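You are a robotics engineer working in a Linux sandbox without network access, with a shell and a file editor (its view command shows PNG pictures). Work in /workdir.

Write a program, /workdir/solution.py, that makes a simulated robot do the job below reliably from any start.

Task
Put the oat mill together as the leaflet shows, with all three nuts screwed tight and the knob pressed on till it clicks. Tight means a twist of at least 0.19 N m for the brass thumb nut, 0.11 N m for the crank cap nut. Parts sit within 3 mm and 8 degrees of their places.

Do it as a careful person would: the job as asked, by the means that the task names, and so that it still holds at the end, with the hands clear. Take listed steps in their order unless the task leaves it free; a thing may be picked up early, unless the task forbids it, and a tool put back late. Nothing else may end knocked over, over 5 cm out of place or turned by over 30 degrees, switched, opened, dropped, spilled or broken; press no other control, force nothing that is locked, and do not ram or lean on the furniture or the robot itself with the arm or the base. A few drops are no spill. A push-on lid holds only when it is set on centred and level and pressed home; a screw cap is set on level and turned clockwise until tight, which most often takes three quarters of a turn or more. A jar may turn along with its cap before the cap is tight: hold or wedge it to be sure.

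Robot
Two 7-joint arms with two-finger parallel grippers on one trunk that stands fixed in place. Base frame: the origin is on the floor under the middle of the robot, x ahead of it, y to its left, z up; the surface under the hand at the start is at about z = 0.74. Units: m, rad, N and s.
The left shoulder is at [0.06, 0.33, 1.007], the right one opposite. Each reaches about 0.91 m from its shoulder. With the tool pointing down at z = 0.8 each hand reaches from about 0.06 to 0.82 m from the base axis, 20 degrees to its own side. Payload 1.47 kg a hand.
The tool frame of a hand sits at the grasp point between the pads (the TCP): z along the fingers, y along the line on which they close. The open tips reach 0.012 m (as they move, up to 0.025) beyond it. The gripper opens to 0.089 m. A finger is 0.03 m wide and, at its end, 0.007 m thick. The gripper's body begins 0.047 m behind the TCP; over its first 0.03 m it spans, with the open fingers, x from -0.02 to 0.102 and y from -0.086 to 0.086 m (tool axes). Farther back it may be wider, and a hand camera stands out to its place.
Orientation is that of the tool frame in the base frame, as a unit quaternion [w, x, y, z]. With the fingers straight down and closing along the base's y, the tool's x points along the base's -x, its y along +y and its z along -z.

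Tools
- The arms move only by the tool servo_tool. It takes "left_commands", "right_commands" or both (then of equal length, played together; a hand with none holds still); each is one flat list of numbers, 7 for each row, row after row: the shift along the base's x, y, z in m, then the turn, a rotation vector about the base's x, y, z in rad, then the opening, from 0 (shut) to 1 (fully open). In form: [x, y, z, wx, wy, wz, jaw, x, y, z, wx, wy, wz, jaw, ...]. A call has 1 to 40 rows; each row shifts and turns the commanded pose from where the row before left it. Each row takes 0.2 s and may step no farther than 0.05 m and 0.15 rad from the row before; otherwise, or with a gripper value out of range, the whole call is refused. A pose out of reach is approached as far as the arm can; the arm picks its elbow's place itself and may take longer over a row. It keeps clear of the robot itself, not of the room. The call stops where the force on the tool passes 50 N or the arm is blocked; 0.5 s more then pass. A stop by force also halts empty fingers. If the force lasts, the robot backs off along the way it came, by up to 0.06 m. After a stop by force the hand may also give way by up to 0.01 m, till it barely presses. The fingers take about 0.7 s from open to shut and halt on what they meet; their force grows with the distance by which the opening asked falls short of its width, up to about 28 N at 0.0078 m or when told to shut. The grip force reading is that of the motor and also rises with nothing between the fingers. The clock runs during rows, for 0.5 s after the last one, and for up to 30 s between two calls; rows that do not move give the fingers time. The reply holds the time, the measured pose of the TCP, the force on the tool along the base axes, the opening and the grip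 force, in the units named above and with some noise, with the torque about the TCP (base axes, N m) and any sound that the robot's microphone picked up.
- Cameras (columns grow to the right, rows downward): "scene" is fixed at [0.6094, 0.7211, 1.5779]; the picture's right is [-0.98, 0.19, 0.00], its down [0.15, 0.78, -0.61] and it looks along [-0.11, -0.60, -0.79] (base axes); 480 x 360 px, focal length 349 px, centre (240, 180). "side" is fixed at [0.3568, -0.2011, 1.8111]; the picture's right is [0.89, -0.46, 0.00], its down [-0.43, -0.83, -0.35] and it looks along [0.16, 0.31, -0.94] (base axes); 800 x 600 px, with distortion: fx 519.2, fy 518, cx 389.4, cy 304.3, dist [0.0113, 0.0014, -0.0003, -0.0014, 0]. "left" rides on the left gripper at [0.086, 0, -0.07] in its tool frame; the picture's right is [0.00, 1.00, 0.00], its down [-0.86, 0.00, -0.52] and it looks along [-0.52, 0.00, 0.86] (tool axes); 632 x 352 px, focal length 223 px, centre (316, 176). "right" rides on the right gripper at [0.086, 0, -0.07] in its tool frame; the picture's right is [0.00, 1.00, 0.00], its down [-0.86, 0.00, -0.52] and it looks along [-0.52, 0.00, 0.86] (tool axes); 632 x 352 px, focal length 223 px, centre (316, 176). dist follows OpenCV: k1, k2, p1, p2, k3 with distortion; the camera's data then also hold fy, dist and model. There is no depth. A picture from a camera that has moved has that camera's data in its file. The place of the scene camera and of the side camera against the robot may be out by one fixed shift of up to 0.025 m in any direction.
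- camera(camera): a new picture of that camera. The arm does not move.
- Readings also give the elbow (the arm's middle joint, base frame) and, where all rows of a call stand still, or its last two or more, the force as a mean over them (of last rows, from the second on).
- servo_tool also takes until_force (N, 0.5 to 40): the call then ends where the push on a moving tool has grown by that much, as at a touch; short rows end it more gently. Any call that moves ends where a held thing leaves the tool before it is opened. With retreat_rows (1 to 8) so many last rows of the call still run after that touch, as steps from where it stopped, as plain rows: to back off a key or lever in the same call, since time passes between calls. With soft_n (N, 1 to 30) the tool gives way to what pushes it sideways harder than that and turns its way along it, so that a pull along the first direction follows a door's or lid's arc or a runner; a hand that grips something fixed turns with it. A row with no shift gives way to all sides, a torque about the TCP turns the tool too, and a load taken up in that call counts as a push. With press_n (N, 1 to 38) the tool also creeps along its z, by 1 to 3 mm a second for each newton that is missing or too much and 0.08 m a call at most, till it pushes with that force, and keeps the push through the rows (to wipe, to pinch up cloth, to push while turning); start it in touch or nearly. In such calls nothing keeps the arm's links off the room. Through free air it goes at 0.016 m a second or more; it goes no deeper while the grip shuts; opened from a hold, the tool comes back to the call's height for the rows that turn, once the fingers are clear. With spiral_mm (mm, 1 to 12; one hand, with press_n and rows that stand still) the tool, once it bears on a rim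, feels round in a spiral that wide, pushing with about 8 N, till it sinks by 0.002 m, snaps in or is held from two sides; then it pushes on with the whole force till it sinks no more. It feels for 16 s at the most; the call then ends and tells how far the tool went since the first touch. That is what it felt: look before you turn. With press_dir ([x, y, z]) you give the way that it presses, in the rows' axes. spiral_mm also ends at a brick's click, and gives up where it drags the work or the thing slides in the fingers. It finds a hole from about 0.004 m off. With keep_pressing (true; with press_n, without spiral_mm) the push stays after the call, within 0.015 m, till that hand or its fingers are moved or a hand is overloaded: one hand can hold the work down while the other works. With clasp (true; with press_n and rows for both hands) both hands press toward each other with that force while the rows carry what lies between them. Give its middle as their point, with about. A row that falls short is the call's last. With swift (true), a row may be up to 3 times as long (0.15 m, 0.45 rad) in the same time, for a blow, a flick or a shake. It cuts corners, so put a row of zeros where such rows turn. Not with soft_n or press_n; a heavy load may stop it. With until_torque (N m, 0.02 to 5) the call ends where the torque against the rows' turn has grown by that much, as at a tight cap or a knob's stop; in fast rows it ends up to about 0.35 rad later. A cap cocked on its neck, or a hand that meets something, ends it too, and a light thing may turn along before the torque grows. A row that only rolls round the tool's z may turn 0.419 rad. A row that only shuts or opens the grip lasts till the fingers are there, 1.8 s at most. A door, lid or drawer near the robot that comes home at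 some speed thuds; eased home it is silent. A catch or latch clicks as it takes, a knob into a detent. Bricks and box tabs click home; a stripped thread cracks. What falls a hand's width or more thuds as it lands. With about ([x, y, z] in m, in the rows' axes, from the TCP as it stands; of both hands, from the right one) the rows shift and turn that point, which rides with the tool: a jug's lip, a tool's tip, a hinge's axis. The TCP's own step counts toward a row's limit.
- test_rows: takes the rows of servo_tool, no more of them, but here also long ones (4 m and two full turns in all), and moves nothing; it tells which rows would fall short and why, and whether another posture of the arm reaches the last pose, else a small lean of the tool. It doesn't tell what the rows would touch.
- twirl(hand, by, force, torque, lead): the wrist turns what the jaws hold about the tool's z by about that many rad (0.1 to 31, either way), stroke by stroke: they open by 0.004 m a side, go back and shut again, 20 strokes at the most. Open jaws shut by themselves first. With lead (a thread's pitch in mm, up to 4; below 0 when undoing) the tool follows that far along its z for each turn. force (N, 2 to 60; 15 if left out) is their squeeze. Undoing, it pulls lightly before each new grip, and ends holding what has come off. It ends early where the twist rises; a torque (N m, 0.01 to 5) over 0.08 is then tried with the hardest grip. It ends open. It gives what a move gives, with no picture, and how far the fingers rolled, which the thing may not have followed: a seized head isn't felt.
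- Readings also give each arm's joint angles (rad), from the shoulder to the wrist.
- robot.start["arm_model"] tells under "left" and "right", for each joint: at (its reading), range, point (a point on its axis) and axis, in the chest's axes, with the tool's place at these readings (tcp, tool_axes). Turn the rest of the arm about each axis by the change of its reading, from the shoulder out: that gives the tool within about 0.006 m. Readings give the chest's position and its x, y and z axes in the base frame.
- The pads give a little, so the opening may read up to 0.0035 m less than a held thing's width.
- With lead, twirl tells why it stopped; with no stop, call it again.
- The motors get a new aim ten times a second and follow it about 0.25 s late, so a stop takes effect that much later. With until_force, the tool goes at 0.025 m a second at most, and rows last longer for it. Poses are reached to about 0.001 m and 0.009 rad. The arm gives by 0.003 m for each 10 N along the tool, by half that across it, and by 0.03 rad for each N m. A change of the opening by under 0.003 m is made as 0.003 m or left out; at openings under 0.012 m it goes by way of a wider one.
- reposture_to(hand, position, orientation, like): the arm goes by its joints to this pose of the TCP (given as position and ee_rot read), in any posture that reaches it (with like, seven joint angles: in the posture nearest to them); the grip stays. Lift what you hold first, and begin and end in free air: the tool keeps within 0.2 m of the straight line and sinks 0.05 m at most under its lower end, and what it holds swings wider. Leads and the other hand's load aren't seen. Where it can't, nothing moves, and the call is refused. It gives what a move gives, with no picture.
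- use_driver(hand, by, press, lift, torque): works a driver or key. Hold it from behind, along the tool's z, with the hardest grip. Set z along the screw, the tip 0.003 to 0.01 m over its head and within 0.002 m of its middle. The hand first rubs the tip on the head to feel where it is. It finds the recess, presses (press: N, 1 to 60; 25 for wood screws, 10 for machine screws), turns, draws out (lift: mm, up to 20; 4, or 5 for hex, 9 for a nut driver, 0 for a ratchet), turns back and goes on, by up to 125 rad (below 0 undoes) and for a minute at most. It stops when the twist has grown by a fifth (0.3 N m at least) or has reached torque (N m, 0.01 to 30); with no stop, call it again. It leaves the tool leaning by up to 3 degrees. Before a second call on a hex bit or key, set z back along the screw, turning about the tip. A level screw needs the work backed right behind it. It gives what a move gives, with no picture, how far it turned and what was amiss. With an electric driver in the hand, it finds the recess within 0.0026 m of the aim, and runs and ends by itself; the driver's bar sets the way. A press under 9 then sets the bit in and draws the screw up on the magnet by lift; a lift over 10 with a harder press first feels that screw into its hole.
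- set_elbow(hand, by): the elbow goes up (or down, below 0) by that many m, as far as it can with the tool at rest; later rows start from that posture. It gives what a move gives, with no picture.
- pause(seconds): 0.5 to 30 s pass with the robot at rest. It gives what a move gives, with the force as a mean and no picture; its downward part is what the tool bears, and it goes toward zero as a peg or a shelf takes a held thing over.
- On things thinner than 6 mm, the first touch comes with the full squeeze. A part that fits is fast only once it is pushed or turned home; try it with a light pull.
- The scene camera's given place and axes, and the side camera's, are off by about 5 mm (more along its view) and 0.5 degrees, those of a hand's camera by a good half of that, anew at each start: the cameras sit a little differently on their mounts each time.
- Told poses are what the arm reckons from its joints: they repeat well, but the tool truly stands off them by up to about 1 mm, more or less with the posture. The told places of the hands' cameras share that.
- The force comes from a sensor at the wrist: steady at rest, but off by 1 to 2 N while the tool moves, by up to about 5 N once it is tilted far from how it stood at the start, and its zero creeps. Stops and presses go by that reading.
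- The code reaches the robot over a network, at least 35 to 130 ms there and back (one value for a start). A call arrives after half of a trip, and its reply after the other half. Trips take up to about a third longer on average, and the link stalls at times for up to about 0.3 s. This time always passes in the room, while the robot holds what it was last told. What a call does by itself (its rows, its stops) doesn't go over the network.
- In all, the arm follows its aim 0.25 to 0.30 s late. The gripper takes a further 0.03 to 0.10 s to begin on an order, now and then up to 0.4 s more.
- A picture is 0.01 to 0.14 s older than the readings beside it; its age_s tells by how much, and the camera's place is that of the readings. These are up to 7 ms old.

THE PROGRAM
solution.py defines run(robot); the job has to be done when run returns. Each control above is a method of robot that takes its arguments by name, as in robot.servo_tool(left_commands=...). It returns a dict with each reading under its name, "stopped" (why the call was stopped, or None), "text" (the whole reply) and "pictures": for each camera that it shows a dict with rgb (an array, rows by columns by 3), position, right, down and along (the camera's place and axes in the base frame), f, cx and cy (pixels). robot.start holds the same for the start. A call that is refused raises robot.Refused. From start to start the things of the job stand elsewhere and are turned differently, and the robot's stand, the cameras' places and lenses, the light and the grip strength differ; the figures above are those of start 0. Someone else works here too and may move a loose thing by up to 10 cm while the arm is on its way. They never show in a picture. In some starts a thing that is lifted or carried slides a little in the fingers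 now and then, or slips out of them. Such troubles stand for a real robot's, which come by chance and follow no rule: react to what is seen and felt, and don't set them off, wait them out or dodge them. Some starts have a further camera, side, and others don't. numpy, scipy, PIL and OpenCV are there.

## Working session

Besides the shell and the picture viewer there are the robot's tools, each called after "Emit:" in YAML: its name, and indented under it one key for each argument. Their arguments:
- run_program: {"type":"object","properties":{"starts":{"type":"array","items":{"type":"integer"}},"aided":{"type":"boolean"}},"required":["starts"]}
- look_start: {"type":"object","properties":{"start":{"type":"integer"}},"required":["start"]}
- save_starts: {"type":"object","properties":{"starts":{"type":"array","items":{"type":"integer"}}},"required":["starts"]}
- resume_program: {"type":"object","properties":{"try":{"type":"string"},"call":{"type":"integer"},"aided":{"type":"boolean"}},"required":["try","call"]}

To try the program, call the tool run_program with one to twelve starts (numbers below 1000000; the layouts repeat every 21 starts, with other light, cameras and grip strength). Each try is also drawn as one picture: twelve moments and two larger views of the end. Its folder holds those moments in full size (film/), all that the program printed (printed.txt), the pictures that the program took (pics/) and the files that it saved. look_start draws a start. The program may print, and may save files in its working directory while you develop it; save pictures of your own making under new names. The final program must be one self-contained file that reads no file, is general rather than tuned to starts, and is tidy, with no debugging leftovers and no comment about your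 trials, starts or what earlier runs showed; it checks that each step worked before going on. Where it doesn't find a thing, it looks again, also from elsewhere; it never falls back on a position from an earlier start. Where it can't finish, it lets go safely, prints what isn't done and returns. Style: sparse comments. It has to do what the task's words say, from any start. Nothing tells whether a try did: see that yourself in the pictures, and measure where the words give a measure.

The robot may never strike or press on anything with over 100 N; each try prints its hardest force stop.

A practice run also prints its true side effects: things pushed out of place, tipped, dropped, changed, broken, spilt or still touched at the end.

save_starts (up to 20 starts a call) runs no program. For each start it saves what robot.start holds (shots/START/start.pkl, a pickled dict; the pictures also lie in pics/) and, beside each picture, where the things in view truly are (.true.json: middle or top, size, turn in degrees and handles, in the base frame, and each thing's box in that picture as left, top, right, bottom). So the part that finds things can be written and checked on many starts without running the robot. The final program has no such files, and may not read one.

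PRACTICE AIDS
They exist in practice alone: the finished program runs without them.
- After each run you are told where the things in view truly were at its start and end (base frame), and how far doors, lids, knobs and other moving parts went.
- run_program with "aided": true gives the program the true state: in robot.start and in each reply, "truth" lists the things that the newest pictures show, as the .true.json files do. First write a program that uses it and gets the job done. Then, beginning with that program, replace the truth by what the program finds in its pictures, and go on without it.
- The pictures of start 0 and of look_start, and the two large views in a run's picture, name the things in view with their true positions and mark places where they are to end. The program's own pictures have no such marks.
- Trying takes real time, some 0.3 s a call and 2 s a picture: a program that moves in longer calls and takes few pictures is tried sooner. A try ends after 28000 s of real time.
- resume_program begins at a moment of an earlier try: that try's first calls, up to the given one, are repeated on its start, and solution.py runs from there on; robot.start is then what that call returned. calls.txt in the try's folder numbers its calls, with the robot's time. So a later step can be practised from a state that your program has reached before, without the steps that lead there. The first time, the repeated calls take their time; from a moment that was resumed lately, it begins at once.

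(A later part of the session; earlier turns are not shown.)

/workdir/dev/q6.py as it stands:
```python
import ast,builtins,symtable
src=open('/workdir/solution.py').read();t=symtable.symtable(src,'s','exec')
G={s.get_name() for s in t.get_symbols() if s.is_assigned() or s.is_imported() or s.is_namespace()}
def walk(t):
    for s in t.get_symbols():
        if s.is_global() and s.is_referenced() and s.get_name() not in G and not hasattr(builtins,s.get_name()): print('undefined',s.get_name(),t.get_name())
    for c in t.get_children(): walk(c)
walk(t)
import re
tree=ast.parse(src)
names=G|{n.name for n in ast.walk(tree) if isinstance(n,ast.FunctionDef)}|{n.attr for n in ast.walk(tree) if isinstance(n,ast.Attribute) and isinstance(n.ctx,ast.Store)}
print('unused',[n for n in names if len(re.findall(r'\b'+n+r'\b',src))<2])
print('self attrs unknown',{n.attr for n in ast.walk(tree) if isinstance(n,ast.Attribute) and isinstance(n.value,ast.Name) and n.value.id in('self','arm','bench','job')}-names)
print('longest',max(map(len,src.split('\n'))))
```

```bash
cd /workdir; free -m; nproc; cat /sys/fs/cgroup/memory.max /sys/fs/cgroup/memory.peak /sys/fs/cgroup/memory.events 2>/dev/null; cat mk.sh; cat dev/d1.py; cat src/30_view.py | head -150; for r in $(ls -d runs/0* | grep -v link); do [ -f $r/log.txt ] || echo -n "$r "; done | cut -c1-1500
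```

```text
               total        used        free      shared  buff/cache   available
Mem:            3984         403        3553          13         302        3580
Swap:              0           0           0
2
#!/bin/sh
# usage: mk.sh [dev files]  -> solution.py
cd /workdir; cat src/*.py > solution.py; for f in "$@"; do echo >> solution.py; cat dev/$f.py >> solution.py; done; python -m py_compile solution.py

QUIET|={'match','find_base','find_board','is_gone'}
print=lambda *a: log('PRINT',*a)
T0=time.process_time()
def _plan(r,*a):
    p,th,pose,site=r;log(f'PLAN {th.shape.name} {pp(pose)} cost {p.cost:.1f}',p.arm and p.arm.side,p.arm and f'pitch {180-lean(p.grasp)/DEG:.0f} w {p.grip.width*1e3:.0f}+{p.spread*1e3:.0f}','VIA '+pp(site.pose) if site else '',f'cpu {time.process_time()-T0:.0f}')
spy(globals(),'plan_fetch',_plan)
def _state(J):
    st=LEAFLET[J.done]
    log('STEP',J.done,st.shape.name,'call',CALLS[0]);save_state(J)
def save_state(J):
    class Pk(pickle.Pickler):
        def persistent_id(s,o): return o.name if isinstance(o,Shape) else o.__name__ if any(o is c for c in(Thing,Bench,Camera)) else None
    with open(f'state{CALLS[0]}.pkl','wb') as o: Pk(o).dump((J.bench,J.done,[(a.camera,a.aim,a.jaw,a.held,a.lost) for a in J.arms],J.robot.start['arm_model']))
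spy(Job,'fit_next',before=_state)
def _gone(r,J,th,views):
    others=J.bench.around(th,.15);sh=th.shape
    vs=[v for v in views if norm(v.eye-th.centre)<.45 and len(v.edges(sh,th.pose,others)[0])>.5*len(sh.edges(apply(inv(th.pose),v.eye))[0])]
    if vs:
        T=REF(sh,th.pose,vs,leeway((1,1,.3),.5),(2,1.5,1),others);log('  GONE' if r else '  here',sh.name,sys._getframe(2).f_code.co_name,[v.n for v in vs],'%.2f %.1f'%(clearness(sh,T,vs,others),norm((T-th.pose)[:3,3])*1e3),f'fit{len(FITS)}' if r else '')
        if r: FITS.append(overlay(vs[-1],[(sh,T)],240,others,half=sh.radius*1.5))
spy(Hands,'is_gone',_gone)
def _found(r,S,shapes,*a): log(f'SEARCH v{S.views[0].n}:{S.views[-1].n+1}',S.focus,[s.name for s in shapes] if len(shapes)<6 else '',*[f'{t.shape.name[:4]} {x:.2f}{np.int32(t.centre*1e3)}' for x,t in r[:3]])
def _acc(S,t):
    if S.focus is not None: log('FOUND',t.shape.name,'%.2f'%S.sightings(t.shape,.4)[0].rating,pp(t.pose))
spy(Search,'accept',before=_acc)
spy(Job,'find_on_mill',lambda r,J,*a: r and log('ON MILL',len(J.bench.fitted)>J.done))
spy(Search,'find',_found)
spy(Job,'sink',lambda r,J,a,s,h,e,*x: log(f'  sunk {a.held.shape.name} {J.height(a.load):.1f} for {h} off {((a.load.pose-s)[:2,3]*1e3).round(1)}'))
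def _cl(r,J,a,v):
    QUIET.discard('fit_load');ag=agreement(a.tracing,a.held.pose,[v.from_tool()])
    log(f'  SLID {a.held.shape.name} {r*1e3:.0f}' if r else '  load',pp(a.held.pose),f'v{v.n} ag {ag:.2f}/{a.tracing.at_best:.2f}')
spy(Hands,'check_load',_cl,lambda *a: QUIET.add('fit_load'))
_off=lambda T,g: np.r_[(T-g.seen)[:2,3]*1e3,rotvec(T@inv(g.seen))[2]/DEG].round(1)
spy(Groping,'note_catch',lambda r,g,T: setattr(g,'last',T))
spy(Groping,'next_try',lambda r,g,z: log('  PROBING z%.1f'%(z*1e3-751),_off(g.last,g),'push','[]','next',_off(r,g)))
_run=run
def run(robot):
    try: _run(Spy(robot))
    except Exception: log(traceback.format_exc())
    log('END cpu',time.process_time()-T0,'calls',CALLS[0]);dump()


# Pictures

class Camera:
    """A hand camera: where it is said to sit on the tool, and how it truly sits against that."""

    def __init__(self):
        self.mounts = []
        self.error = np.eye(4)
        self.table_shade = np.float32([-0.03, 5.1, -0.17])
        self.dazzled = False

    @property
    def mount(self):
        T = np.mean(self.mounts[:40], axis=0)
        return frame(T[:3, 3], rot(rotvec(T)))


def told_pose(picture):
    R = np.c_[picture["right"], picture["down"], picture["along"]]
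    return frame(picture["position"], rot(rotvec(R)))


def pixels(picture, pose, points):
    lens = np.array([[picture["f"], 0, picture["cx"] - 0.5], [0, picture["f"], picture["cy"] - 0.5], [0, 0, 1]]) @ pose[:3, :3].T
    local = lens @ np.reshape(points, (-1, 3)).T - lens @ pose[:3, 3:]
    return np.where(local[2] > 1e-3, local[:2] / np.maximum(local[2], 1e-3), -1e3).T.reshape(np.shape(points)[:-1] + (2,))


def packed(values):
    """The values in hundredths, which take half the room; sample unpacks them."""
    return np.int16(np.round(100 * values))


def sample(image, at, method=cv2.INTER_LINEAR):
    if at.ndim == 2:
        return sample(image, at[None], method)[0] if len(at) else np.zeros((0,) + image.shape[2:])
    values = cv2.remap(image, np.ascontiguousarray(at, np.float32), None, method)
    return values * np.float32(0.01) if image.dtype == np.int16 else values


class View:
    def __init__(self, picture, camera, width, load=()):
        self.picture, self.camera, self.width, self.load = picture, camera, width, load
        self.rgb = np.ascontiguousarray(picture["rgb"], np.uint8)
        self.told = told_pose(picture)
        self.tool = self.told @ inv(camera.mount)
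        self.hand = hand_boxes(width)[:9] + np.array([[-1, 0, -1], [1, 0, 1]]) * MM

    @property
    def pose(self):
        return self.told @ self.camera.error

    @property
    def eye(self):
        return self.pose[:3, 3]

    def smooth(self):
        return packed(cv2.GaussianBlur(np.float32(self.rgb), (0, 0), 0.7))

    def grain(self):
        """Edge direction at each pixel as a doubled angle, near unit length where the edge is clear."""
        gx, gy = (cv2.Scharr(self.smooth, cv2.CV_32F, *d, scale=0.01 / 32) for d in ((1, 0), (0, 1)))
        xx, yy, xy = dot(gx, gx), dot(gy, gy), dot(gx, gy)
        energy = 0.5 * (xx + yy) + 0.5 * cv2.dilate(xx + yy, np.ones((3, 3))) + 20
        return packed(np.dstack([xx - yy, 2 * xy]) / energy[..., None])

    def soft_grain(self):
        return cv2.GaussianBlur(self.grain, (0, 0), 1.2)

    def free(self):
        """Mask of the pixels that the fingers leave free."""
        height, width = self.rgb.shape[:2]
        shown = self.shows(self.eye + self.rays(np.mgrid[2:width:4, 2:height:4].T.reshape(-1, 2)))
        return cv2.resize(np.uint8(shown).reshape(len(range(2, height, 4)), -1), (width, height))

    def glare(self):
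        return cv2.erode(np.uint8(self.rgb.min(2) > 240), np.ones((3, 3)))

    def from_tool(self):
        view = copy.copy(self)
        view.told, view.tool, view.load = self.camera.mount, np.eye(4), ()
        return view

    def pixels(self, points):
        return pixels(self.picture, self.pose, points)

    def rays(self, at):
        centre = self.picture["cx"] - 0.5, self.picture["cy"] - 0.5
        return unit(np.c_[at - centre, np.full(len(at), self.picture["f"])]) @ self.pose[:3, :3].T

    def shows(self, points):
        at = self.pixels(points)
        inside = ((at > 3) & (at < np.array(self.rgb.shape[1::-1]) - 4)).all(1)
        to_tool = inv(self.tool)
        local = apply(to_tool, points)
        near, far = ray_spans(local, unit(apply(to_tool, self.eye) - local), self.hand)
        return inside & ~(far > np.maximum(near, 0)).any(1)

    def edges(self, shape, T, others=()):
        """The shape's edges in this picture: points, pixels, normals, and pixel shift per point shift."""
        pose = self.pose
        points, tangents = shape.edges(apply(inv(T), pose[:3, 3]))
        points, tangents = apply(T, points), tangents @ T[:3, :3].T
        seen = self.shows(points)
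        for other in (*others, *self.load):
            back = inv(other.pose)
            seen &= ~other.shape.hides(apply(back, points), apply(back, pose[:3, 3]))
        across = np.cross(unit(points - pose[:3, 3]), tangents)
        seen &= norm(across) > 0.25
        points, across = points[seen], across[seen]
        normals = across @ pose[:3, :2]
        depth = (points - pose[:3, 3]) @ pose[:3, 2]
        return points, self.pixels(points), unit(normals), across * (self.picture["f"] / depth / norm(normals))[:, None]

    def offsets(self, at, normals, reach):
        """How far along each normal the likeliest edge in the picture lies, and how clear it is."""
        steps = np.arange(-np.ceil(reach) - 1.5, np.ceil(reach) + 1.6, 0.5)
        line = at[:, None] + steps[:, None] * normals[:, None]
        colours = sample(self.smooth, line, cv2.INTER_CUBIC)
        slope = norm(colours[:, 2:] - colours[:, :-2])
        before, here, after = slope[:, :-2], slope[:, 1:-1], slope[:, 2:]
        clear = dot(sample(self.grain, line[:, 2:-2]), doubled(normals)[:, None]).clip(0) * (here >= before) * (here > after)
        best = np.argmax(clear * here ** 0.3 * np.exp(-(steps[2:-2] / reach) ** 2), axis=1)
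        pick = np.arange(len(at)), best
        fine = 0.25 * (after - before)[pick] / np.maximum((2 * here - before - after)[pick], 1e-6)
        return steps[2:-2][best] + fine.clip(-0.25, 0.25), clear[pick] ** 2


def doubled(normals):
    x, y = normals.T
    return np.c_[x * x - y * y, 2 * x * y]


def balanced(normals, weights):
    """Weights for edges such that plain stripes, as of wood or a shadow, bear out nothing."""
    return weights * (1 - doubled(normals) @ np.average(doubled(normals), 0, weights))


class Thing:
    def __init__(self, shape, pose):
        self.shape, self.pose = shape, pose

    @property
runs/003_start4 runs/004_start0 runs/005_start0 runs/006_start0 runs/007_start0 runs/008_start0 runs/008_start16 runs/008_start3 runs/008_start4 runs/008_start6 runs/008_start7 runs/030_start55 
```

```bash
cd /workdir; sed -n 100,106p runs/038_start120/calls.txt | cut -c1-400; ls runs/038_start120/pics | sed -n 20,24p; ls runs/038_start120/pics | wc -l; cat runs/038_start120/pics/$(ls runs/038_start120/pics | grep json | sed -n 20p); df -h /workdir | tail -1; python dev/q6.py; tail -5 solution.py
```

```text
100 165.7 s reposture_to
101 165.8 s camera
102 167.6 s servo_tool
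103 170.6 s servo_tool
104 170.8 s camera
105 173.2 s servo_tool
106 173.3 s camera
024_left.png
027_left.json
027_left.png
031_left.json
031_left.png
496
{"position": [0.4661, -0.2407, 1.0901], "right": [-0.7473, 0.6644, 0.0009], "down": [0.5675, 0.6376, 0.5209], "along": [0.3455, 0.3899, -0.8536], "f": 223.3, "cx": 316.0, "cy": 176.0, "age_s": 0.115}/dev/vda        252G   15G   67G  19% /
unused ['__doc__', 'run']
self attrs unknown set()
longest 140
    except Trouble as trouble:
        print(f"Stopped: {trouble}. Not done: {', '.join(step.shape.name for step in LEAFLET[job.done:])}.")
    if job.bench:
        with contextlib.suppress(Trouble):
            persist(job.withdraw, 3)
```

```bash
cd /workdir; grep -c "Spy" solution.py </dev/null; grep -n "not is_near(arm.pose, grasp" solution.py </dev/null; for r in 037 038; do echo $r; stat -c '%w %y %n' runs/${r}_start*/log.txt | cut -c12-19,47-55,72-; done
```

```text
0
1796:        blocked = arm.move(grasp, step=4 * MM, until_force=6) or not is_near(arm.pose, grasp, 4 * MM)
037
07:22:20 08:21:17 runs/037_start105/log.txt
07:22:20 07:47:01 runs/037_start107/log.txt
07:22:04 08:25:41 runs/037_start108/log.txt
07:22:05 08:26:56 runs/037_start109/log.txt
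07:22:36 07:54:21 runs/037_start110/log.txt
07:22:37 08:33:22 runs/037_start111/log.txt
07:22:34 09:14:56 runs/037_start112/log.txt
07:22:18 09:02:29 runs/037_start113/log.txt
07:22:20 08:24:20 runs/037_start114/log.txt
07:22:05 08:17:17 runs/037_start115/log.txt
07:22:37 08:24:59 runs/037_start116/log.txt
07:22:05 08:25:57 runs/037_start117/log.txt
038
09:54:52 11:50:40 runs/038_start118/log.txt
09:54:19 11:53:38 runs/038_start119/log.txt
09:53:52 11:29:49 runs/038_start120/log.txt
09:53:47 11:39:19 runs/038_start121/log.txt
09:54:12 11:56:07 runs/038_start122/log.txt
09:53:52 10:19:11 runs/038_start123/log.txt
09:54:54 11:27:35 runs/038_start124/log.txt
09:54:55 11:39:11 runs/038_start125/log.txt
09:53:52 11:48:28 runs/038_start127/log.txt
09:54:19 11:43:24 runs/038_start131/log.txt
09:54:20 11:51:24 runs/038_start133/log.txt
09:54:47 11:05:49 runs/038_start134/log.txt
```

```bash
cd /workdir; rm -rf /tmp/src_39; cp -r src /tmp/src_39; cp solution.py /tmp/clean_39.py; ./mk.sh draw hook d1 </dev/null; python - <<'E'
import importlib.util
s=importlib.util.spec_from_file_location('solution','/workdir/solution.py');m=importlib.util.module_from_spec(s);s.loader.exec_module(m);print('ok',m.run)
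E
```

```text
ok <function run at 0x7f55966c1c60>
```

Emit:
run_program:
  starts: [135,137,138,140,141,143,144,145,147,149]

```text
start 135: the program ran to its end; ended at 2109 s after 1043 calls; force stops 0; side effects: none; picture: runs/039_start135/film.png
truly, at the start (base frame, m): flour cup middle [0.397, 0.178, 0.767], turned -6.0 degrees; flour sieve middle [0.703, 0.361, 0.755], turned -134.0 degrees; spacer post middle [0.71, 0.236, 0.768], turned -13.0 degrees; spacer post middle [0.677, 0.071, 0.777], turned -77.0 degrees; spacer post middle [0.632, 0.25, 0.777], turned -90.0 degrees; spacer post middle [0.431, 0.302, 0.777], turned 47.0 degrees; burr deck middle [0.475, -0.01, 0.759], turned -90.0 degrees; mill axle middle [0.632, -0.175, 0.806], turned -90.0 degrees; cone burr middle [0.631, -0.367, 0.763], turned 145.0 degrees; ring burr middle [0.548, 0.36, 0.757], turned -120.0 degrees; mill hopper middle [0.511, 0.178, 0.77], turned -2.0 degrees; mill bridge middle [0.378, -0.032, 0.755], turned 115.0 degrees; mill crank middle [0.405, -0.178, 0.761], turned 89.0 degrees; brass thumb nut middle [0.35, -0.217, 0.748], turned -83.0 degrees; brass thumb nut middle [0.68, -0.183, 0.757], turned -116.0 degrees; crank cap nut middle [0.542, -0.315, 0.758], turned -90.0 degrees
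truly, at the end (base frame, m): flour cup middle [0.583, -0.011, 0.787], turned -38.0 degrees; flour sieve middle [0.583, -0.011, 0.809], turned 42.0 degrees; spacer post middle [0.583, 0.056, 0.797], turned -36.0 degrees; spacer post middle [0.583, 0.055, 0.865], turned 65.0 degrees; spacer post middle [0.582, -0.076, 0.797], turned 26.0 degrees; spacer post middle [0.582, -0.076, 0.865], turned -26.0 degrees; burr deck middle [0.583, -0.01, 0.835], turned 90.0 degrees; mill axle middle [0.582, -0.01, 0.882], turned 90.0 degrees; cone burr middle [0.582, -0.01, 0.854], turned 152.0 degrees; ring burr middle [0.583, -0.009, 0.848], turned -90.0 degrees; mill hopper middle [0.583, -0.009, 0.866], turned -72.0 degrees; mill bridge middle [0.582, -0.01, 0.899], turned -90.0 degrees; mill crank middle [0.582, -0.048, 0.924], turned -90.0 degrees; brass thumb nut middle [0.582, -0.076, 0.913], turned -6.0 degrees; brass thumb nut middle [0.582, 0.056, 0.913], turned 15.0 degrees; crank cap nut middle [0.582, -0.01, 0.938], turned 61.0 degrees

start 137: the program ran to its end; ended at 1676 s after 777 calls; force stops 0; side effects: none; picture: runs/039_start137/film.png
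truly, at the start (base frame, m): flour cup middle [0.688, 0.256, 0.767], turned 79.0 degrees; flour sieve middle [0.444, 0.346, 0.758], turned 110.0 degrees; spacer post middle [0.574, 0.434, 0.748], turned 168.0 degrees; spacer post middle [0.615, 0.433, 0.768], turned 140.0 degrees; spacer post middle [0.632, 0.3, 0.777], turned -90.0 degrees; spacer post middle [0.586, 0.372, 0.777], turned 94.0 degrees; burr deck middle [0.475, 0.04, 0.759], turned -90.0 degrees; mill axle middle [0.632, -0.125, 0.806], turned -90.0 degrees; cone burr middle [0.415, -0.265, 0.763], turned -4.0 degrees; ring burr middle [0.61, 0.213, 0.76], turned -76.0 degrees; mill hopper middle [0.711, 0.358, 0.767], turned 14.0 degrees; mill bridge middle [0.403, 0.04, 0.755], turned -90.0 degrees; mill crank middle [0.527, -0.371, 0.752], turned 88.0 degrees; brass thumb nut middle [0.645, -0.265, 0.757], turned -13.0 degrees; brass thumb nut middle [0.382, -0.203, 0.757], turned -179.0 degrees; crank cap nut middle [0.542, -0.265, 0.758], turned -90.0 degrees
truly, at the end (base frame, m): flour cup middle [0.582, 0.039, 0.787], turned 48.0 degrees; flour sieve middle [0.582, 0.039, 0.809], turned 40.0 degrees; spacer post middle [0.583, -0.026, 0.865], turned -97.0 degrees; spacer post middle [0.582, 0.106, 0.865], turned -180.0 degrees; spacer post middle [0.582, -0.026, 0.797], turned -149.0 degrees; spacer post middle [0.582, 0.106, 0.797], turned -46.0 degrees; burr deck middle [0.582, 0.04, 0.835], turned 90.0 degrees; mill axle middle [0.582, 0.04, 0.882], turned 93.0 degrees; cone burr middle [0.582, 0.04, 0.854], turned 93.0 degrees; ring burr middle [0.582, 0.041, 0.848], turned 92.0 degrees; mill hopper middle [0.582, 0.042, 0.866], turned -67.0 degrees; mill bridge middle [0.582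, 0.04, 0.899], turned 90.0 degrees; mill crank middle [0.583, 0.002, 0.924], turned -88.0 degrees; brass thumb nut middle [0.582, 0.106, 0.913], turned 37.0 degrees; brass thumb nut middle [0.582, -0.026, 0.913], turned -102.0 degrees; crank cap nut middle [0.582, 0.039, 0.938], turned 66.0 degrees

start 138: the program ran to its end; ended at 1616 s after 793 calls; force stops 0; side effects: none; picture: runs/039_start138/film.png
truly, at the start (base frame, m): flour cup middle [0.348, 0.155, 0.767], turned 113.0 degrees; flour sieve middle [0.365, 0.282, 0.758], turned -124.0 degrees; spacer post middle [0.512, 0.325, 0.777], turned 78.0 degrees; spacer post middle [0.684, 0.354, 0.768], turned 83.0 degrees; spacer post middle [0.582, 0.25, 0.777], turned -90.0 degrees; spacer post middle [0.425, 0.105, 0.777], turned 75.0 degrees; burr deck middle [0.425, -0.01, 0.759], turned -90.0 degrees; mill axle middle [0.582, -0.175, 0.806], turned -90.0 degrees; cone burr middle [0.381, -0.168, 0.763], turned -114.0 degrees; ring burr middle [0.421, 0.363, 0.757], turned -177.0 degrees; mill hopper middle [0.617, 0.155, 0.77], turned 8.0 degrees; mill bridge middle [0.313, -0.046, 0.752], turned -79.0 degrees; mill crank middle [0.361, -0.261, 0.769], turned 50.0 degrees; brass thumb nut middle [0.531, -0.165, 0.757], turned 37.0 degrees; brass thumb nut middle [0.637, 0.017, 0.757], turned 50.0 degrees; crank cap nut middle [0.492, -0.315, 0.758], turned -90.0 degrees
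truly, at the end (base frame, m): flour cup middle [0.533, -0.01, 0.787], turned -102.0 degrees; flour sieve middle [0.533, -0.011, 0.809], turned -84.0 degrees; spacer post middle [0.532, 0.056, 0.865], turned 27.0 degrees; spacer post middle [0.532, -0.076, 0.865], turned 30.0 degrees; spacer post middle [0.532, -0.076, 0.797], turned -150.0 degrees; spacer post middle [0.532, 0.056, 0.797], turned 75.0 degrees; burr deck middle [0.532, -0.011, 0.835], turned 90.0 degrees; mill axle middle [0.532, -0.011, 0.882], turned 91.0 degrees; cone burr middle [0.532, -0.011, 0.854], turned 34.0 degrees; ring burr middle [0.532, -0.011, 0.848], turned 90.0 degrees; mill hopper middle [0.532, -0.012, 0.866], turned -142.0 degrees; mill bridge middle [0.531, -0.011, 0.899], turned 90.0 degrees; mill crank middle [0.532, -0.049, 0.924], turned -89.0 degrees; brass thumb nut middle [0.532, 0.056, 0.913], turned 32.0 degrees; brass thumb nut middle [0.532, -0.076, 0.913], turned -111.0 degrees; crank cap nut middle [0.531, -0.011, 0.938], turned 108.0 degrees

start 140: the program ran to its end; ended at 1965 s after 949 calls; force stops 0; side effects: none; picture: runs/039_start140/film.png
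truly, at the start (base frame, m): flour cup middle [0.453, 0.328, 0.767], turned -30.0 degrees; flour sieve middle [0.705, 0.453, 0.756], turned -103.0 degrees; spacer post middle [0.481, 0.529, 0.748], turned 166.0 degrees; spacer post middle [0.524, 0.401, 0.777], turned 77.0 degrees; spacer post middle [0.632, 0.4, 0.777], turned -90.0 degrees; spacer post middle [0.588, 0.42, 0.777], turned -71.0 degrees; burr deck middle [0.475, 0.14, 0.759], turned -90.0 degrees; mill axle middle [0.632, -0.025, 0.806], turned -90.0 degrees; cone burr middle [0.51, 0.009, 0.763], turned -124.0 degrees; ring burr middle [0.579, 0.312, 0.76], turned 10.0 degrees; mill hopper middle [0.586, 0.561, 0.761], turned -159.0 degrees; mill bridge middle [0.39, -0.056, 0.755], turned -90.0 degrees; mill crank middle [0.684, 0.048, 0.761], turned -86.0 degrees; brass thumb nut middle [0.674, 0.276, 0.757], turned -110.0 degrees; brass thumb nut middle [0.353, 0.06, 0.748], turned 133.0 degrees; crank cap nut middle [0.542, -0.165, 0.758], turned -90.0 degrees
truly, at the end (base frame, m): flour cup middle [0.582, 0.139, 0.787], turned 44.0 degrees; flour sieve middle [0.582, 0.139, 0.809], turned -42.0 degrees; spacer post middle [0.582, 0.074, 0.865], turned -166.0 degrees; spacer post middle [0.581, 0.206, 0.797], turned -67.0 degrees; spacer post middle [0.582, 0.205, 0.865], turned -34.0 degrees; spacer post middle [0.582, 0.073, 0.797], turned -140.0 degrees; burr deck middle [0.582, 0.14, 0.835], turned 90.0 degrees; mill axle middle [0.582, 0.139, 0.882], turned 90.0 degrees; cone burr middle [0.582, 0.139, 0.854], turned -152.0 degrees; ring burr middle [0.582, 0.14, 0.848], turned 91.0 degrees; mill hopper middle [0.582, 0.139, 0.866], turned 177.0 degrees; mill bridge middle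 [0.582, 0.139, 0.899], turned 90.0 degrees; mill crank middle [0.581, 0.101, 0.924], turned -90.0 degrees; brass thumb nut middle [0.582, 0.206, 0.913], turned 82.0 degrees; brass thumb nut middle [0.582, 0.074, 0.913], turned -150.0 degrees; crank cap nut middle [0.582, 0.138, 0.938], turned 107.0 degrees

start 141: the program ran to its end; ended at 2144 s after 1098 calls; force stops 0; side effects: none; picture: runs/039_start141/film.png
truly, at the start (base frame, m): flour cup middle [0.77, 0.437, 0.767], turned 118.0 degrees; flour sieve middle [0.487, 0.219, 0.758], turned -79.0 degrees; spacer post middle [0.446, 0.379, 0.768], turned 95.0 degrees; spacer post middle [0.657, 0.487, 0.768], turned 59.0 degrees; spacer post middle [0.732, 0.35, 0.777], turned -90.0 degrees; spacer post middle [0.644, 0.53, 0.768], turned -124.0 degrees; burr deck middle [0.575, 0.09, 0.759], turned -90.0 degrees; mill axle middle [0.732, -0.075, 0.806], turned -90.0 degrees; cone burr middle [0.822, -0.136, 0.754], turned -23.0 degrees; ring burr middle [0.49, 0.433, 0.76], turned -83.0 degrees; mill hopper middle [0.579, 0.274, 0.77], turned -85.0 degrees; mill bridge middle [0.454, 0.019, 0.746], turned 85.0 degrees; mill crank middle [0.569, -0.134, 0.761], turned -81.0 degrees; brass thumb nut middle [0.587, -0.044, 0.757], turned 30.0 degrees; brass thumb nut middle [0.497, -0.137, 0.757], turned 165.0 degrees; crank cap nut middle [0.642, -0.215, 0.758], turned -90.0 degrees
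truly, at the end (base frame, m): flour cup middle [0.684, 0.089, 0.787], turned -56.0 degrees; flour sieve middle [0.684, 0.088, 0.809], turned 56.0 degrees; spacer post middle [0.683, 0.024, 0.797], turned -112.0 degrees; spacer post middle [0.683, 0.155, 0.865], turned 89.0 degrees; spacer post middle [0.683, 0.155, 0.797], turned 54.0 degrees; spacer post middle [0.683, 0.023, 0.865], turned -123.0 degrees; burr deck middle [0.683, 0.09, 0.835], turned -90.0 degrees; mill axle middle [0.683, 0.089, 0.882], turned -150.0 degrees; cone burr middle [0.683, 0.089, 0.854], turned 29.0 degrees; ring burr middle [0.684, 0.089, 0.848], turned 89.0 degrees; mill hopper middle [0.684, 0.09, 0.866], turned -85.0 degrees; mill bridge middle [0.683, 0.089, 0.899], turned -90.0 degrees; mill crank middle [0.683, 0.051, 0.924], turned -90.0 degrees; brass thumb nut middle [0.683, 0.156, 0.913], turned 56.0 degrees; brass thumb nut middle [0.683, 0.024, 0.913], turned -77.0 degrees; crank cap nut middle [0.683, 0.088, 0.939], turned 12.0 degrees

start 143: the program ran to its end; ended at 1697 s after 839 calls; force stops 0; side effects: none; picture: runs/039_start143/film.png
truly, at the start (base frame, m): flour cup middle [0.401, 0.171, 0.767], turned 43.0 degrees; flour sieve middle [0.735, 0.38, 0.749], turned 134.0 degrees; spacer post middle [0.736, 0.274, 0.768], turned 19.0 degrees; spacer post middle [0.614, 0.111, 0.777], turned -41.0 degrees; spacer post middle [0.632, 0.25, 0.777], turned -90.0 degrees; spacer post middle [0.388, 0.233, 0.777], turned 6.0 degrees; burr deck middle [0.475, -0.01, 0.759], turned -90.0 degrees; mill axle middle [0.632, -0.175, 0.806], turned -90.0 degrees; cone burr middle [0.796, -0.239, 0.754], turned -145.0 degrees; ring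 burr middle [0.442, 0.334, 0.76], turned -172.0 degrees; mill hopper middle [0.584, 0.415, 0.761], turned 1.0 degrees; mill bridge middle [0.382, 0.004, 0.755], turned -64.0 degrees; mill crank middle [0.384, -0.142, 0.757], turned 176.0 degrees; brass thumb nut middle [0.349, -0.235, 0.748], turned 33.0 degrees; brass thumb nut middle [0.695, -0.343, 0.757], turned -50.0 degrees; crank cap nut middle [0.542, -0.315, 0.758], turned -90.0 degrees
truly, at the end (base frame, m): flour cup middle [0.582, -0.009, 0.787], turned -101.0 degrees; flour sieve middle [0.581, -0.009, 0.809], turned -86.0 degrees; spacer post middle [0.581, -0.076, 0.865], turned 90.0 degrees; spacer post middle [0.581, -0.076, 0.797], turned 112.0 degrees; spacer post middle [0.582, 0.056, 0.865], turned -90.0 degrees; spacer post middle [0.582, 0.057, 0.797], turned 154.0 degrees; burr deck middle [0.582, -0.01, 0.835], turned 89.0 degrees; mill axle middle [0.582, -0.01, 0.882], turned 89.0 degrees; cone burr middle [0.582, -0.01, 0.854], turned -90.0 degrees; ring burr middle [0.582, -0.01, 0.848], turned -92.0 degrees; mill hopper middle [0.581, -0.01, 0.866], turned 7.0 degrees; mill bridge middle [0.582, -0.01, 0.899], turned 89.0 degrees; mill crank middle [0.582, -0.048, 0.924], turned -90.0 degrees; brass thumb nut middle [0.581, -0.076, 0.913], turned 113.0 degrees; brass thumb nut middle [0.582, 0.056, 0.913], turned 29.0 degrees; crank cap nut middle [0.583, -0.011, 0.938], turned 109.0 degrees

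start 144: the program ran to its end; ended at 2189 s after 1078 calls; force stops 0; side effects: none; picture: runs/039_start144/film.png
truly, at the start (base frame, m): flour cup middle [0.463, -0.158, 0.765], turned -163.0 degrees; flour sieve middle [0.458, 0.253, 0.754], turned 75.0 degrees; spacer post middle [0.793, 0.291, 0.777], turned -78.0 degrees; spacer post middle [0.701, 0.223, 0.777], turned 1.0 degrees; spacer post middle [0.732, 0.25, 0.777], turned -90.0 degrees; spacer post middle [0.543, 0.263, 0.777], turned -94.0 degrees; burr deck middle [0.575, -0.01, 0.759], turned -90.0 degrees; mill axle middle [0.732, -0.175, 0.806], turned -90.0 degrees; cone burr middle [0.663, -0.445, 0.754], turned -170.0 degrees; ring burr middle [0.671, 0.322, 0.76], turned -36.0 degrees; mill hopper middle [0.597, 0.172, 0.77], turned -173.0 degrees; mill bridge middle [0.457, 0.058, 0.746], turned -86.0 degrees; mill crank middle [0.573, -0.158, 0.761], turned 99.0 degrees; brass thumb nut middle [0.627, -0.25, 0.757], turned -148.0 degrees; brass thumb nut middle [0.796, -0.249, 0.757], turned 171.0 degrees; crank cap nut middle [0.642, -0.315, 0.758], turned -90.0 degrees
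truly, at the end (base frame, m): flour cup middle [0.682, -0.01, 0.787], turned 110.0 degrees; flour sieve middle [0.682, -0.011, 0.809], turned -156.0 degrees; spacer post middle [0.682, -0.076, 0.865], turned -15.0 degrees; spacer post middle [0.682, 0.056, 0.797], turned -22.0 degrees; spacer post middle [0.682, 0.055, 0.865], turned 30.0 degrees; spacer post middle [0.682, -0.076, 0.797], turned -5.0 degrees; burr deck middle [0.682, -0.01, 0.835], turned 90.0 degrees; mill axle middle [0.682, -0.01, 0.882], turned -34.0 degrees; cone burr middle [0.682, -0.01, 0.854], turned -35.0 degrees; ring burr middle [0.683, -0.01, 0.848], turned 89.0 degrees; mill hopper middle [0.683, -0.01, 0.866], turned -68.0 degrees; mill bridge middle [0.682, -0.01, 0.899], turned -90.0 degrees; mill crank middle [0.681, -0.048, 0.924], turned -91.0 degrees; brass thumb nut middle [0.682, -0.076, 0.913], turned -107.0 degrees; brass thumb nut middle [0.682, 0.056, 0.913], turned 174.0 degrees; crank cap nut middle [0.682, -0.011, 0.938], turned 173.0 degrees

start 145: the program ran to its end; ended at 1583 s after 757 calls; force stops 0; side effects: none; picture: runs/039_start145/film.png
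truly, at the start (base frame, m): flour cup middle [0.533, 0.386, 0.767], turned 118.0 degrees; flour sieve middle [0.429, 0.202, 0.758], turned 75.0 degrees; spacer post middle [0.454, 0.32, 0.777], turned 47.0 degrees; spacer post middle [0.488, 0.227, 0.777], turned -106.0 degrees; spacer post middle [0.682, 0.3, 0.777], turned -90.0 degrees; spacer post middle [0.647, 0.314, 0.777], turned 142.0 degrees; burr deck middle [0.525, 0.04, 0.759], turned -90.0 degrees; mill axle middle [0.682, -0.125, 0.806], turned -90.0 degrees; cone burr middle [0.437, -0.14, 0.763], turned -80.0 degrees; ring burr middle [0.599, 0.474, 0.751], turned 12.0 degrees; mill hopper middle [0.762, 0.382, 0.766], turned 121.0 degrees; mill bridge middle [0.453, 0.04, 0.755], turned -90.0 degrees; mill crank middle [0.474, -0.263, 0.761], turned -139.0 degrees; brass thumb nut middle [0.731, -0.111, 0.757], turned -52.0 degrees; brass thumb nut middle [0.735, -0.317, 0.757], turned 129.0 degrees; crank cap nut middle [0.592, -0.265, 0.758], turned -90.0 degrees
truly, at the end (base frame, m): flour cup middle [0.632, 0.039, 0.787], turned 51.0 degrees; spacer post middle [0.632, -0.026, 0.797], turned 143.0 degrees; spacer post middle [0.633, 0.106, 0.797], turned 153.0 degrees; spacer post middle [0.632, -0.027, 0.865], turned -139.0 degrees; spacer post middle [0.632, 0.105, 0.865], turned 103.0 degrees; burr deck middle [0.632, 0.04, 0.835], turned 90.0 degrees; mill axle middle [0.632, 0.04, 0.882], turned 31.0 degrees; cone burr middle [0.632, 0.04, 0.854], turned -88.0 degrees; ring burr middle [0.632, 0.039, 0.848], turned 89.0 degrees; mill hopper middle [0.632, 0.039, 0.866], turned 22.0 degrees; mill bridge middle [0.632, 0.04, 0.899], turned 90.0 degrees; mill crank middle [0.633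, 0.002, 0.924], turned -89.0 degrees; brass thumb nut middle [0.632, -0.026, 0.913], turned 81.0 degrees; brass thumb nut middle [0.632, 0.106, 0.913], turned 26.0 degrees; crank cap nut middle [0.632, 0.039, 0.938], turned 97.0 degrees; crank knob middle [0.634, -0.036, 0.943], turned -59.0 degrees

start 147: the program ran to its end; ended at 1717 s after 851 calls; force stops 0; side effects: none; picture: runs/039_start147/film.png
truly, at the start (base frame, m): flour cup middle [0.434, 0.244, 0.767], turned 93.0 degrees; flour sieve middle [0.481, 0.445, 0.758], turned 94.0 degrees; spacer post middle [0.393, 0.132, 0.768], turned 20.0 degrees; spacer post middle [0.723, 0.483, 0.768], turned 167.0 degrees; spacer post middle [0.682, 0.35, 0.777], turned -90.0 degrees; spacer post middle [0.729, 0.1, 0.777], turned 131.0 degrees; burr deck middle [0.477, 0.034, 0.759], turned -149.0 degrees; mill axle middle [0.682, -0.075, 0.806], turned -90.0 degrees; cone burr middle [0.723, -0.264, 0.763], turned -174.0 degrees; ring burr middle [0.512, 0.24, 0.76], turned 28.0 degrees; mill hopper middle [0.556, 0.467, 0.767], turned -4.0 degrees; mill bridge middle [0.414, -0.131, 0.752], turned 98.0 degrees; mill crank middle [0.484, -0.219, 0.761], turned -90.0 degrees; brass thumb nut middle [0.482, 0.177, 0.757], turned 74.0 degrees; brass thumb nut middle [0.733, -0.145, 0.757], turned -73.0 degrees; crank cap nut middle [0.592, -0.215, 0.758], turned -90.0 degrees
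truly, at the end (base frame, m): flour cup middle [0.633, 0.091, 0.787], turned -67.0 degrees; flour sieve middle [0.634, 0.091, 0.809], turned 4.0 degrees; spacer post middle [0.632, 0.156, 0.797], turned 40.0 degrees; spacer post middle [0.632, 0.156, 0.865], turned 115.0 degrees; spacer post middle [0.633, 0.024, 0.797], turned -120.0 degrees; spacer post middle [0.633, 0.025, 0.865], turned -111.0 degrees; burr deck middle [0.632, 0.091, 0.835], turned 90.0 degrees; mill axle middle [0.632, 0.09, 0.882], turned -150.0 degrees; cone burr middle [0.632, 0.09, 0.854], turned -90.0 degrees; ring burr middle [0.632, 0.091, 0.848], turned -90.0 degrees; mill hopper middle [0.632, 0.092, 0.866], turned -17.0 degrees; mill bridge middle [0.632, 0.09, 0.899], turned 90.0 degrees; mill crank middle [0.632, 0.052, 0.924], turned -90.0 degrees; brass thumb nut middle [0.632, 0.156, 0.913], turned 151.0 degrees; brass thumb nut middle [0.632, 0.024, 0.913], turned -88.0 degrees; crank cap nut middle [0.632, 0.089, 0.939], turned 26.0 degrees

start 149: the program ran to its end; ended at 1757 s after 830 calls; force stops 0; side effects: none; picture: runs/039_start149/film.png
truly, at the start (base frame, m): flour cup middle [0.573, 0.127, 0.767], turned 62.0 degrees; flour sieve middle [0.767, 0.225, 0.754], turned -21.0 degrees; spacer post middle [0.795, 0.333, 0.768], turned 123.0 degrees; spacer post middle [0.634, 0.115, 0.777], turned -147.0 degrees; spacer post middle [0.682, 0.2, 0.777], turned -90.0 degrees; spacer post middle [0.41, 0.063, 0.768], turned -121.0 degrees; burr deck middle [0.525, -0.06, 0.759], turned -90.0 degrees; mill axle middle [0.682, -0.225, 0.806], turned -90.0 degrees; cone burr middle [0.796, -0.36, 0.754], turned -140.0 degrees; ring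 burr middle [0.452, 0.145, 0.76], turned 157.0 degrees; mill hopper middle [0.617, 0.294, 0.77], turned 30.0 degrees; mill bridge middle [0.453, -0.06, 0.755], turned -90.0 degrees; mill crank middle [0.604, -0.426, 0.757], turned -162.0 degrees; brass thumb nut middle [0.457, -0.222, 0.757], turned 122.0 degrees; brass thumb nut middle [0.743, -0.074, 0.757], turned 77.0 degrees; crank cap nut middle [0.592, -0.365, 0.758], turned -90.0 degrees
truly, at the end (base frame, m): flour cup middle [0.632, -0.061, 0.787], turned 71.0 degrees; flour sieve middle [0.633, -0.062, 0.809], turned -14.0 degrees; spacer post middle [0.632, -0.126, 0.797], turned -177.0 degrees; spacer post middle [0.632, 0.006, 0.797], turned -161.0 degrees; spacer post middle [0.632, 0.006, 0.865], turned -22.0 degrees; spacer post middle [0.632, -0.126, 0.865], turned 65.0 degrees; burr deck middle [0.632, -0.06, 0.835], turned -90.0 degrees; mill axle middle [0.632, -0.06, 0.882], turned 90.0 degrees; cone burr middle [0.632, -0.06, 0.854], turned -94.0 degrees; ring burr middle [0.632, -0.06, 0.848], turned 92.0 degrees; mill hopper middle [0.633, -0.061, 0.866], turned 34.0 degrees; mill bridge middle [0.632, -0.06, 0.899], turned 90.0 degrees; mill crank middle [0.632, -0.098, 0.924], turned -90.0 degrees; brass thumb nut middle [0.632, 0.006, 0.913], turned -54.0 degrees; brass thumb nut middle [0.632, -0.126, 0.913], turned -38.0 degrees; crank cap nut middle [0.632, -0.061, 0.938], turned 122.0 degrees
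```

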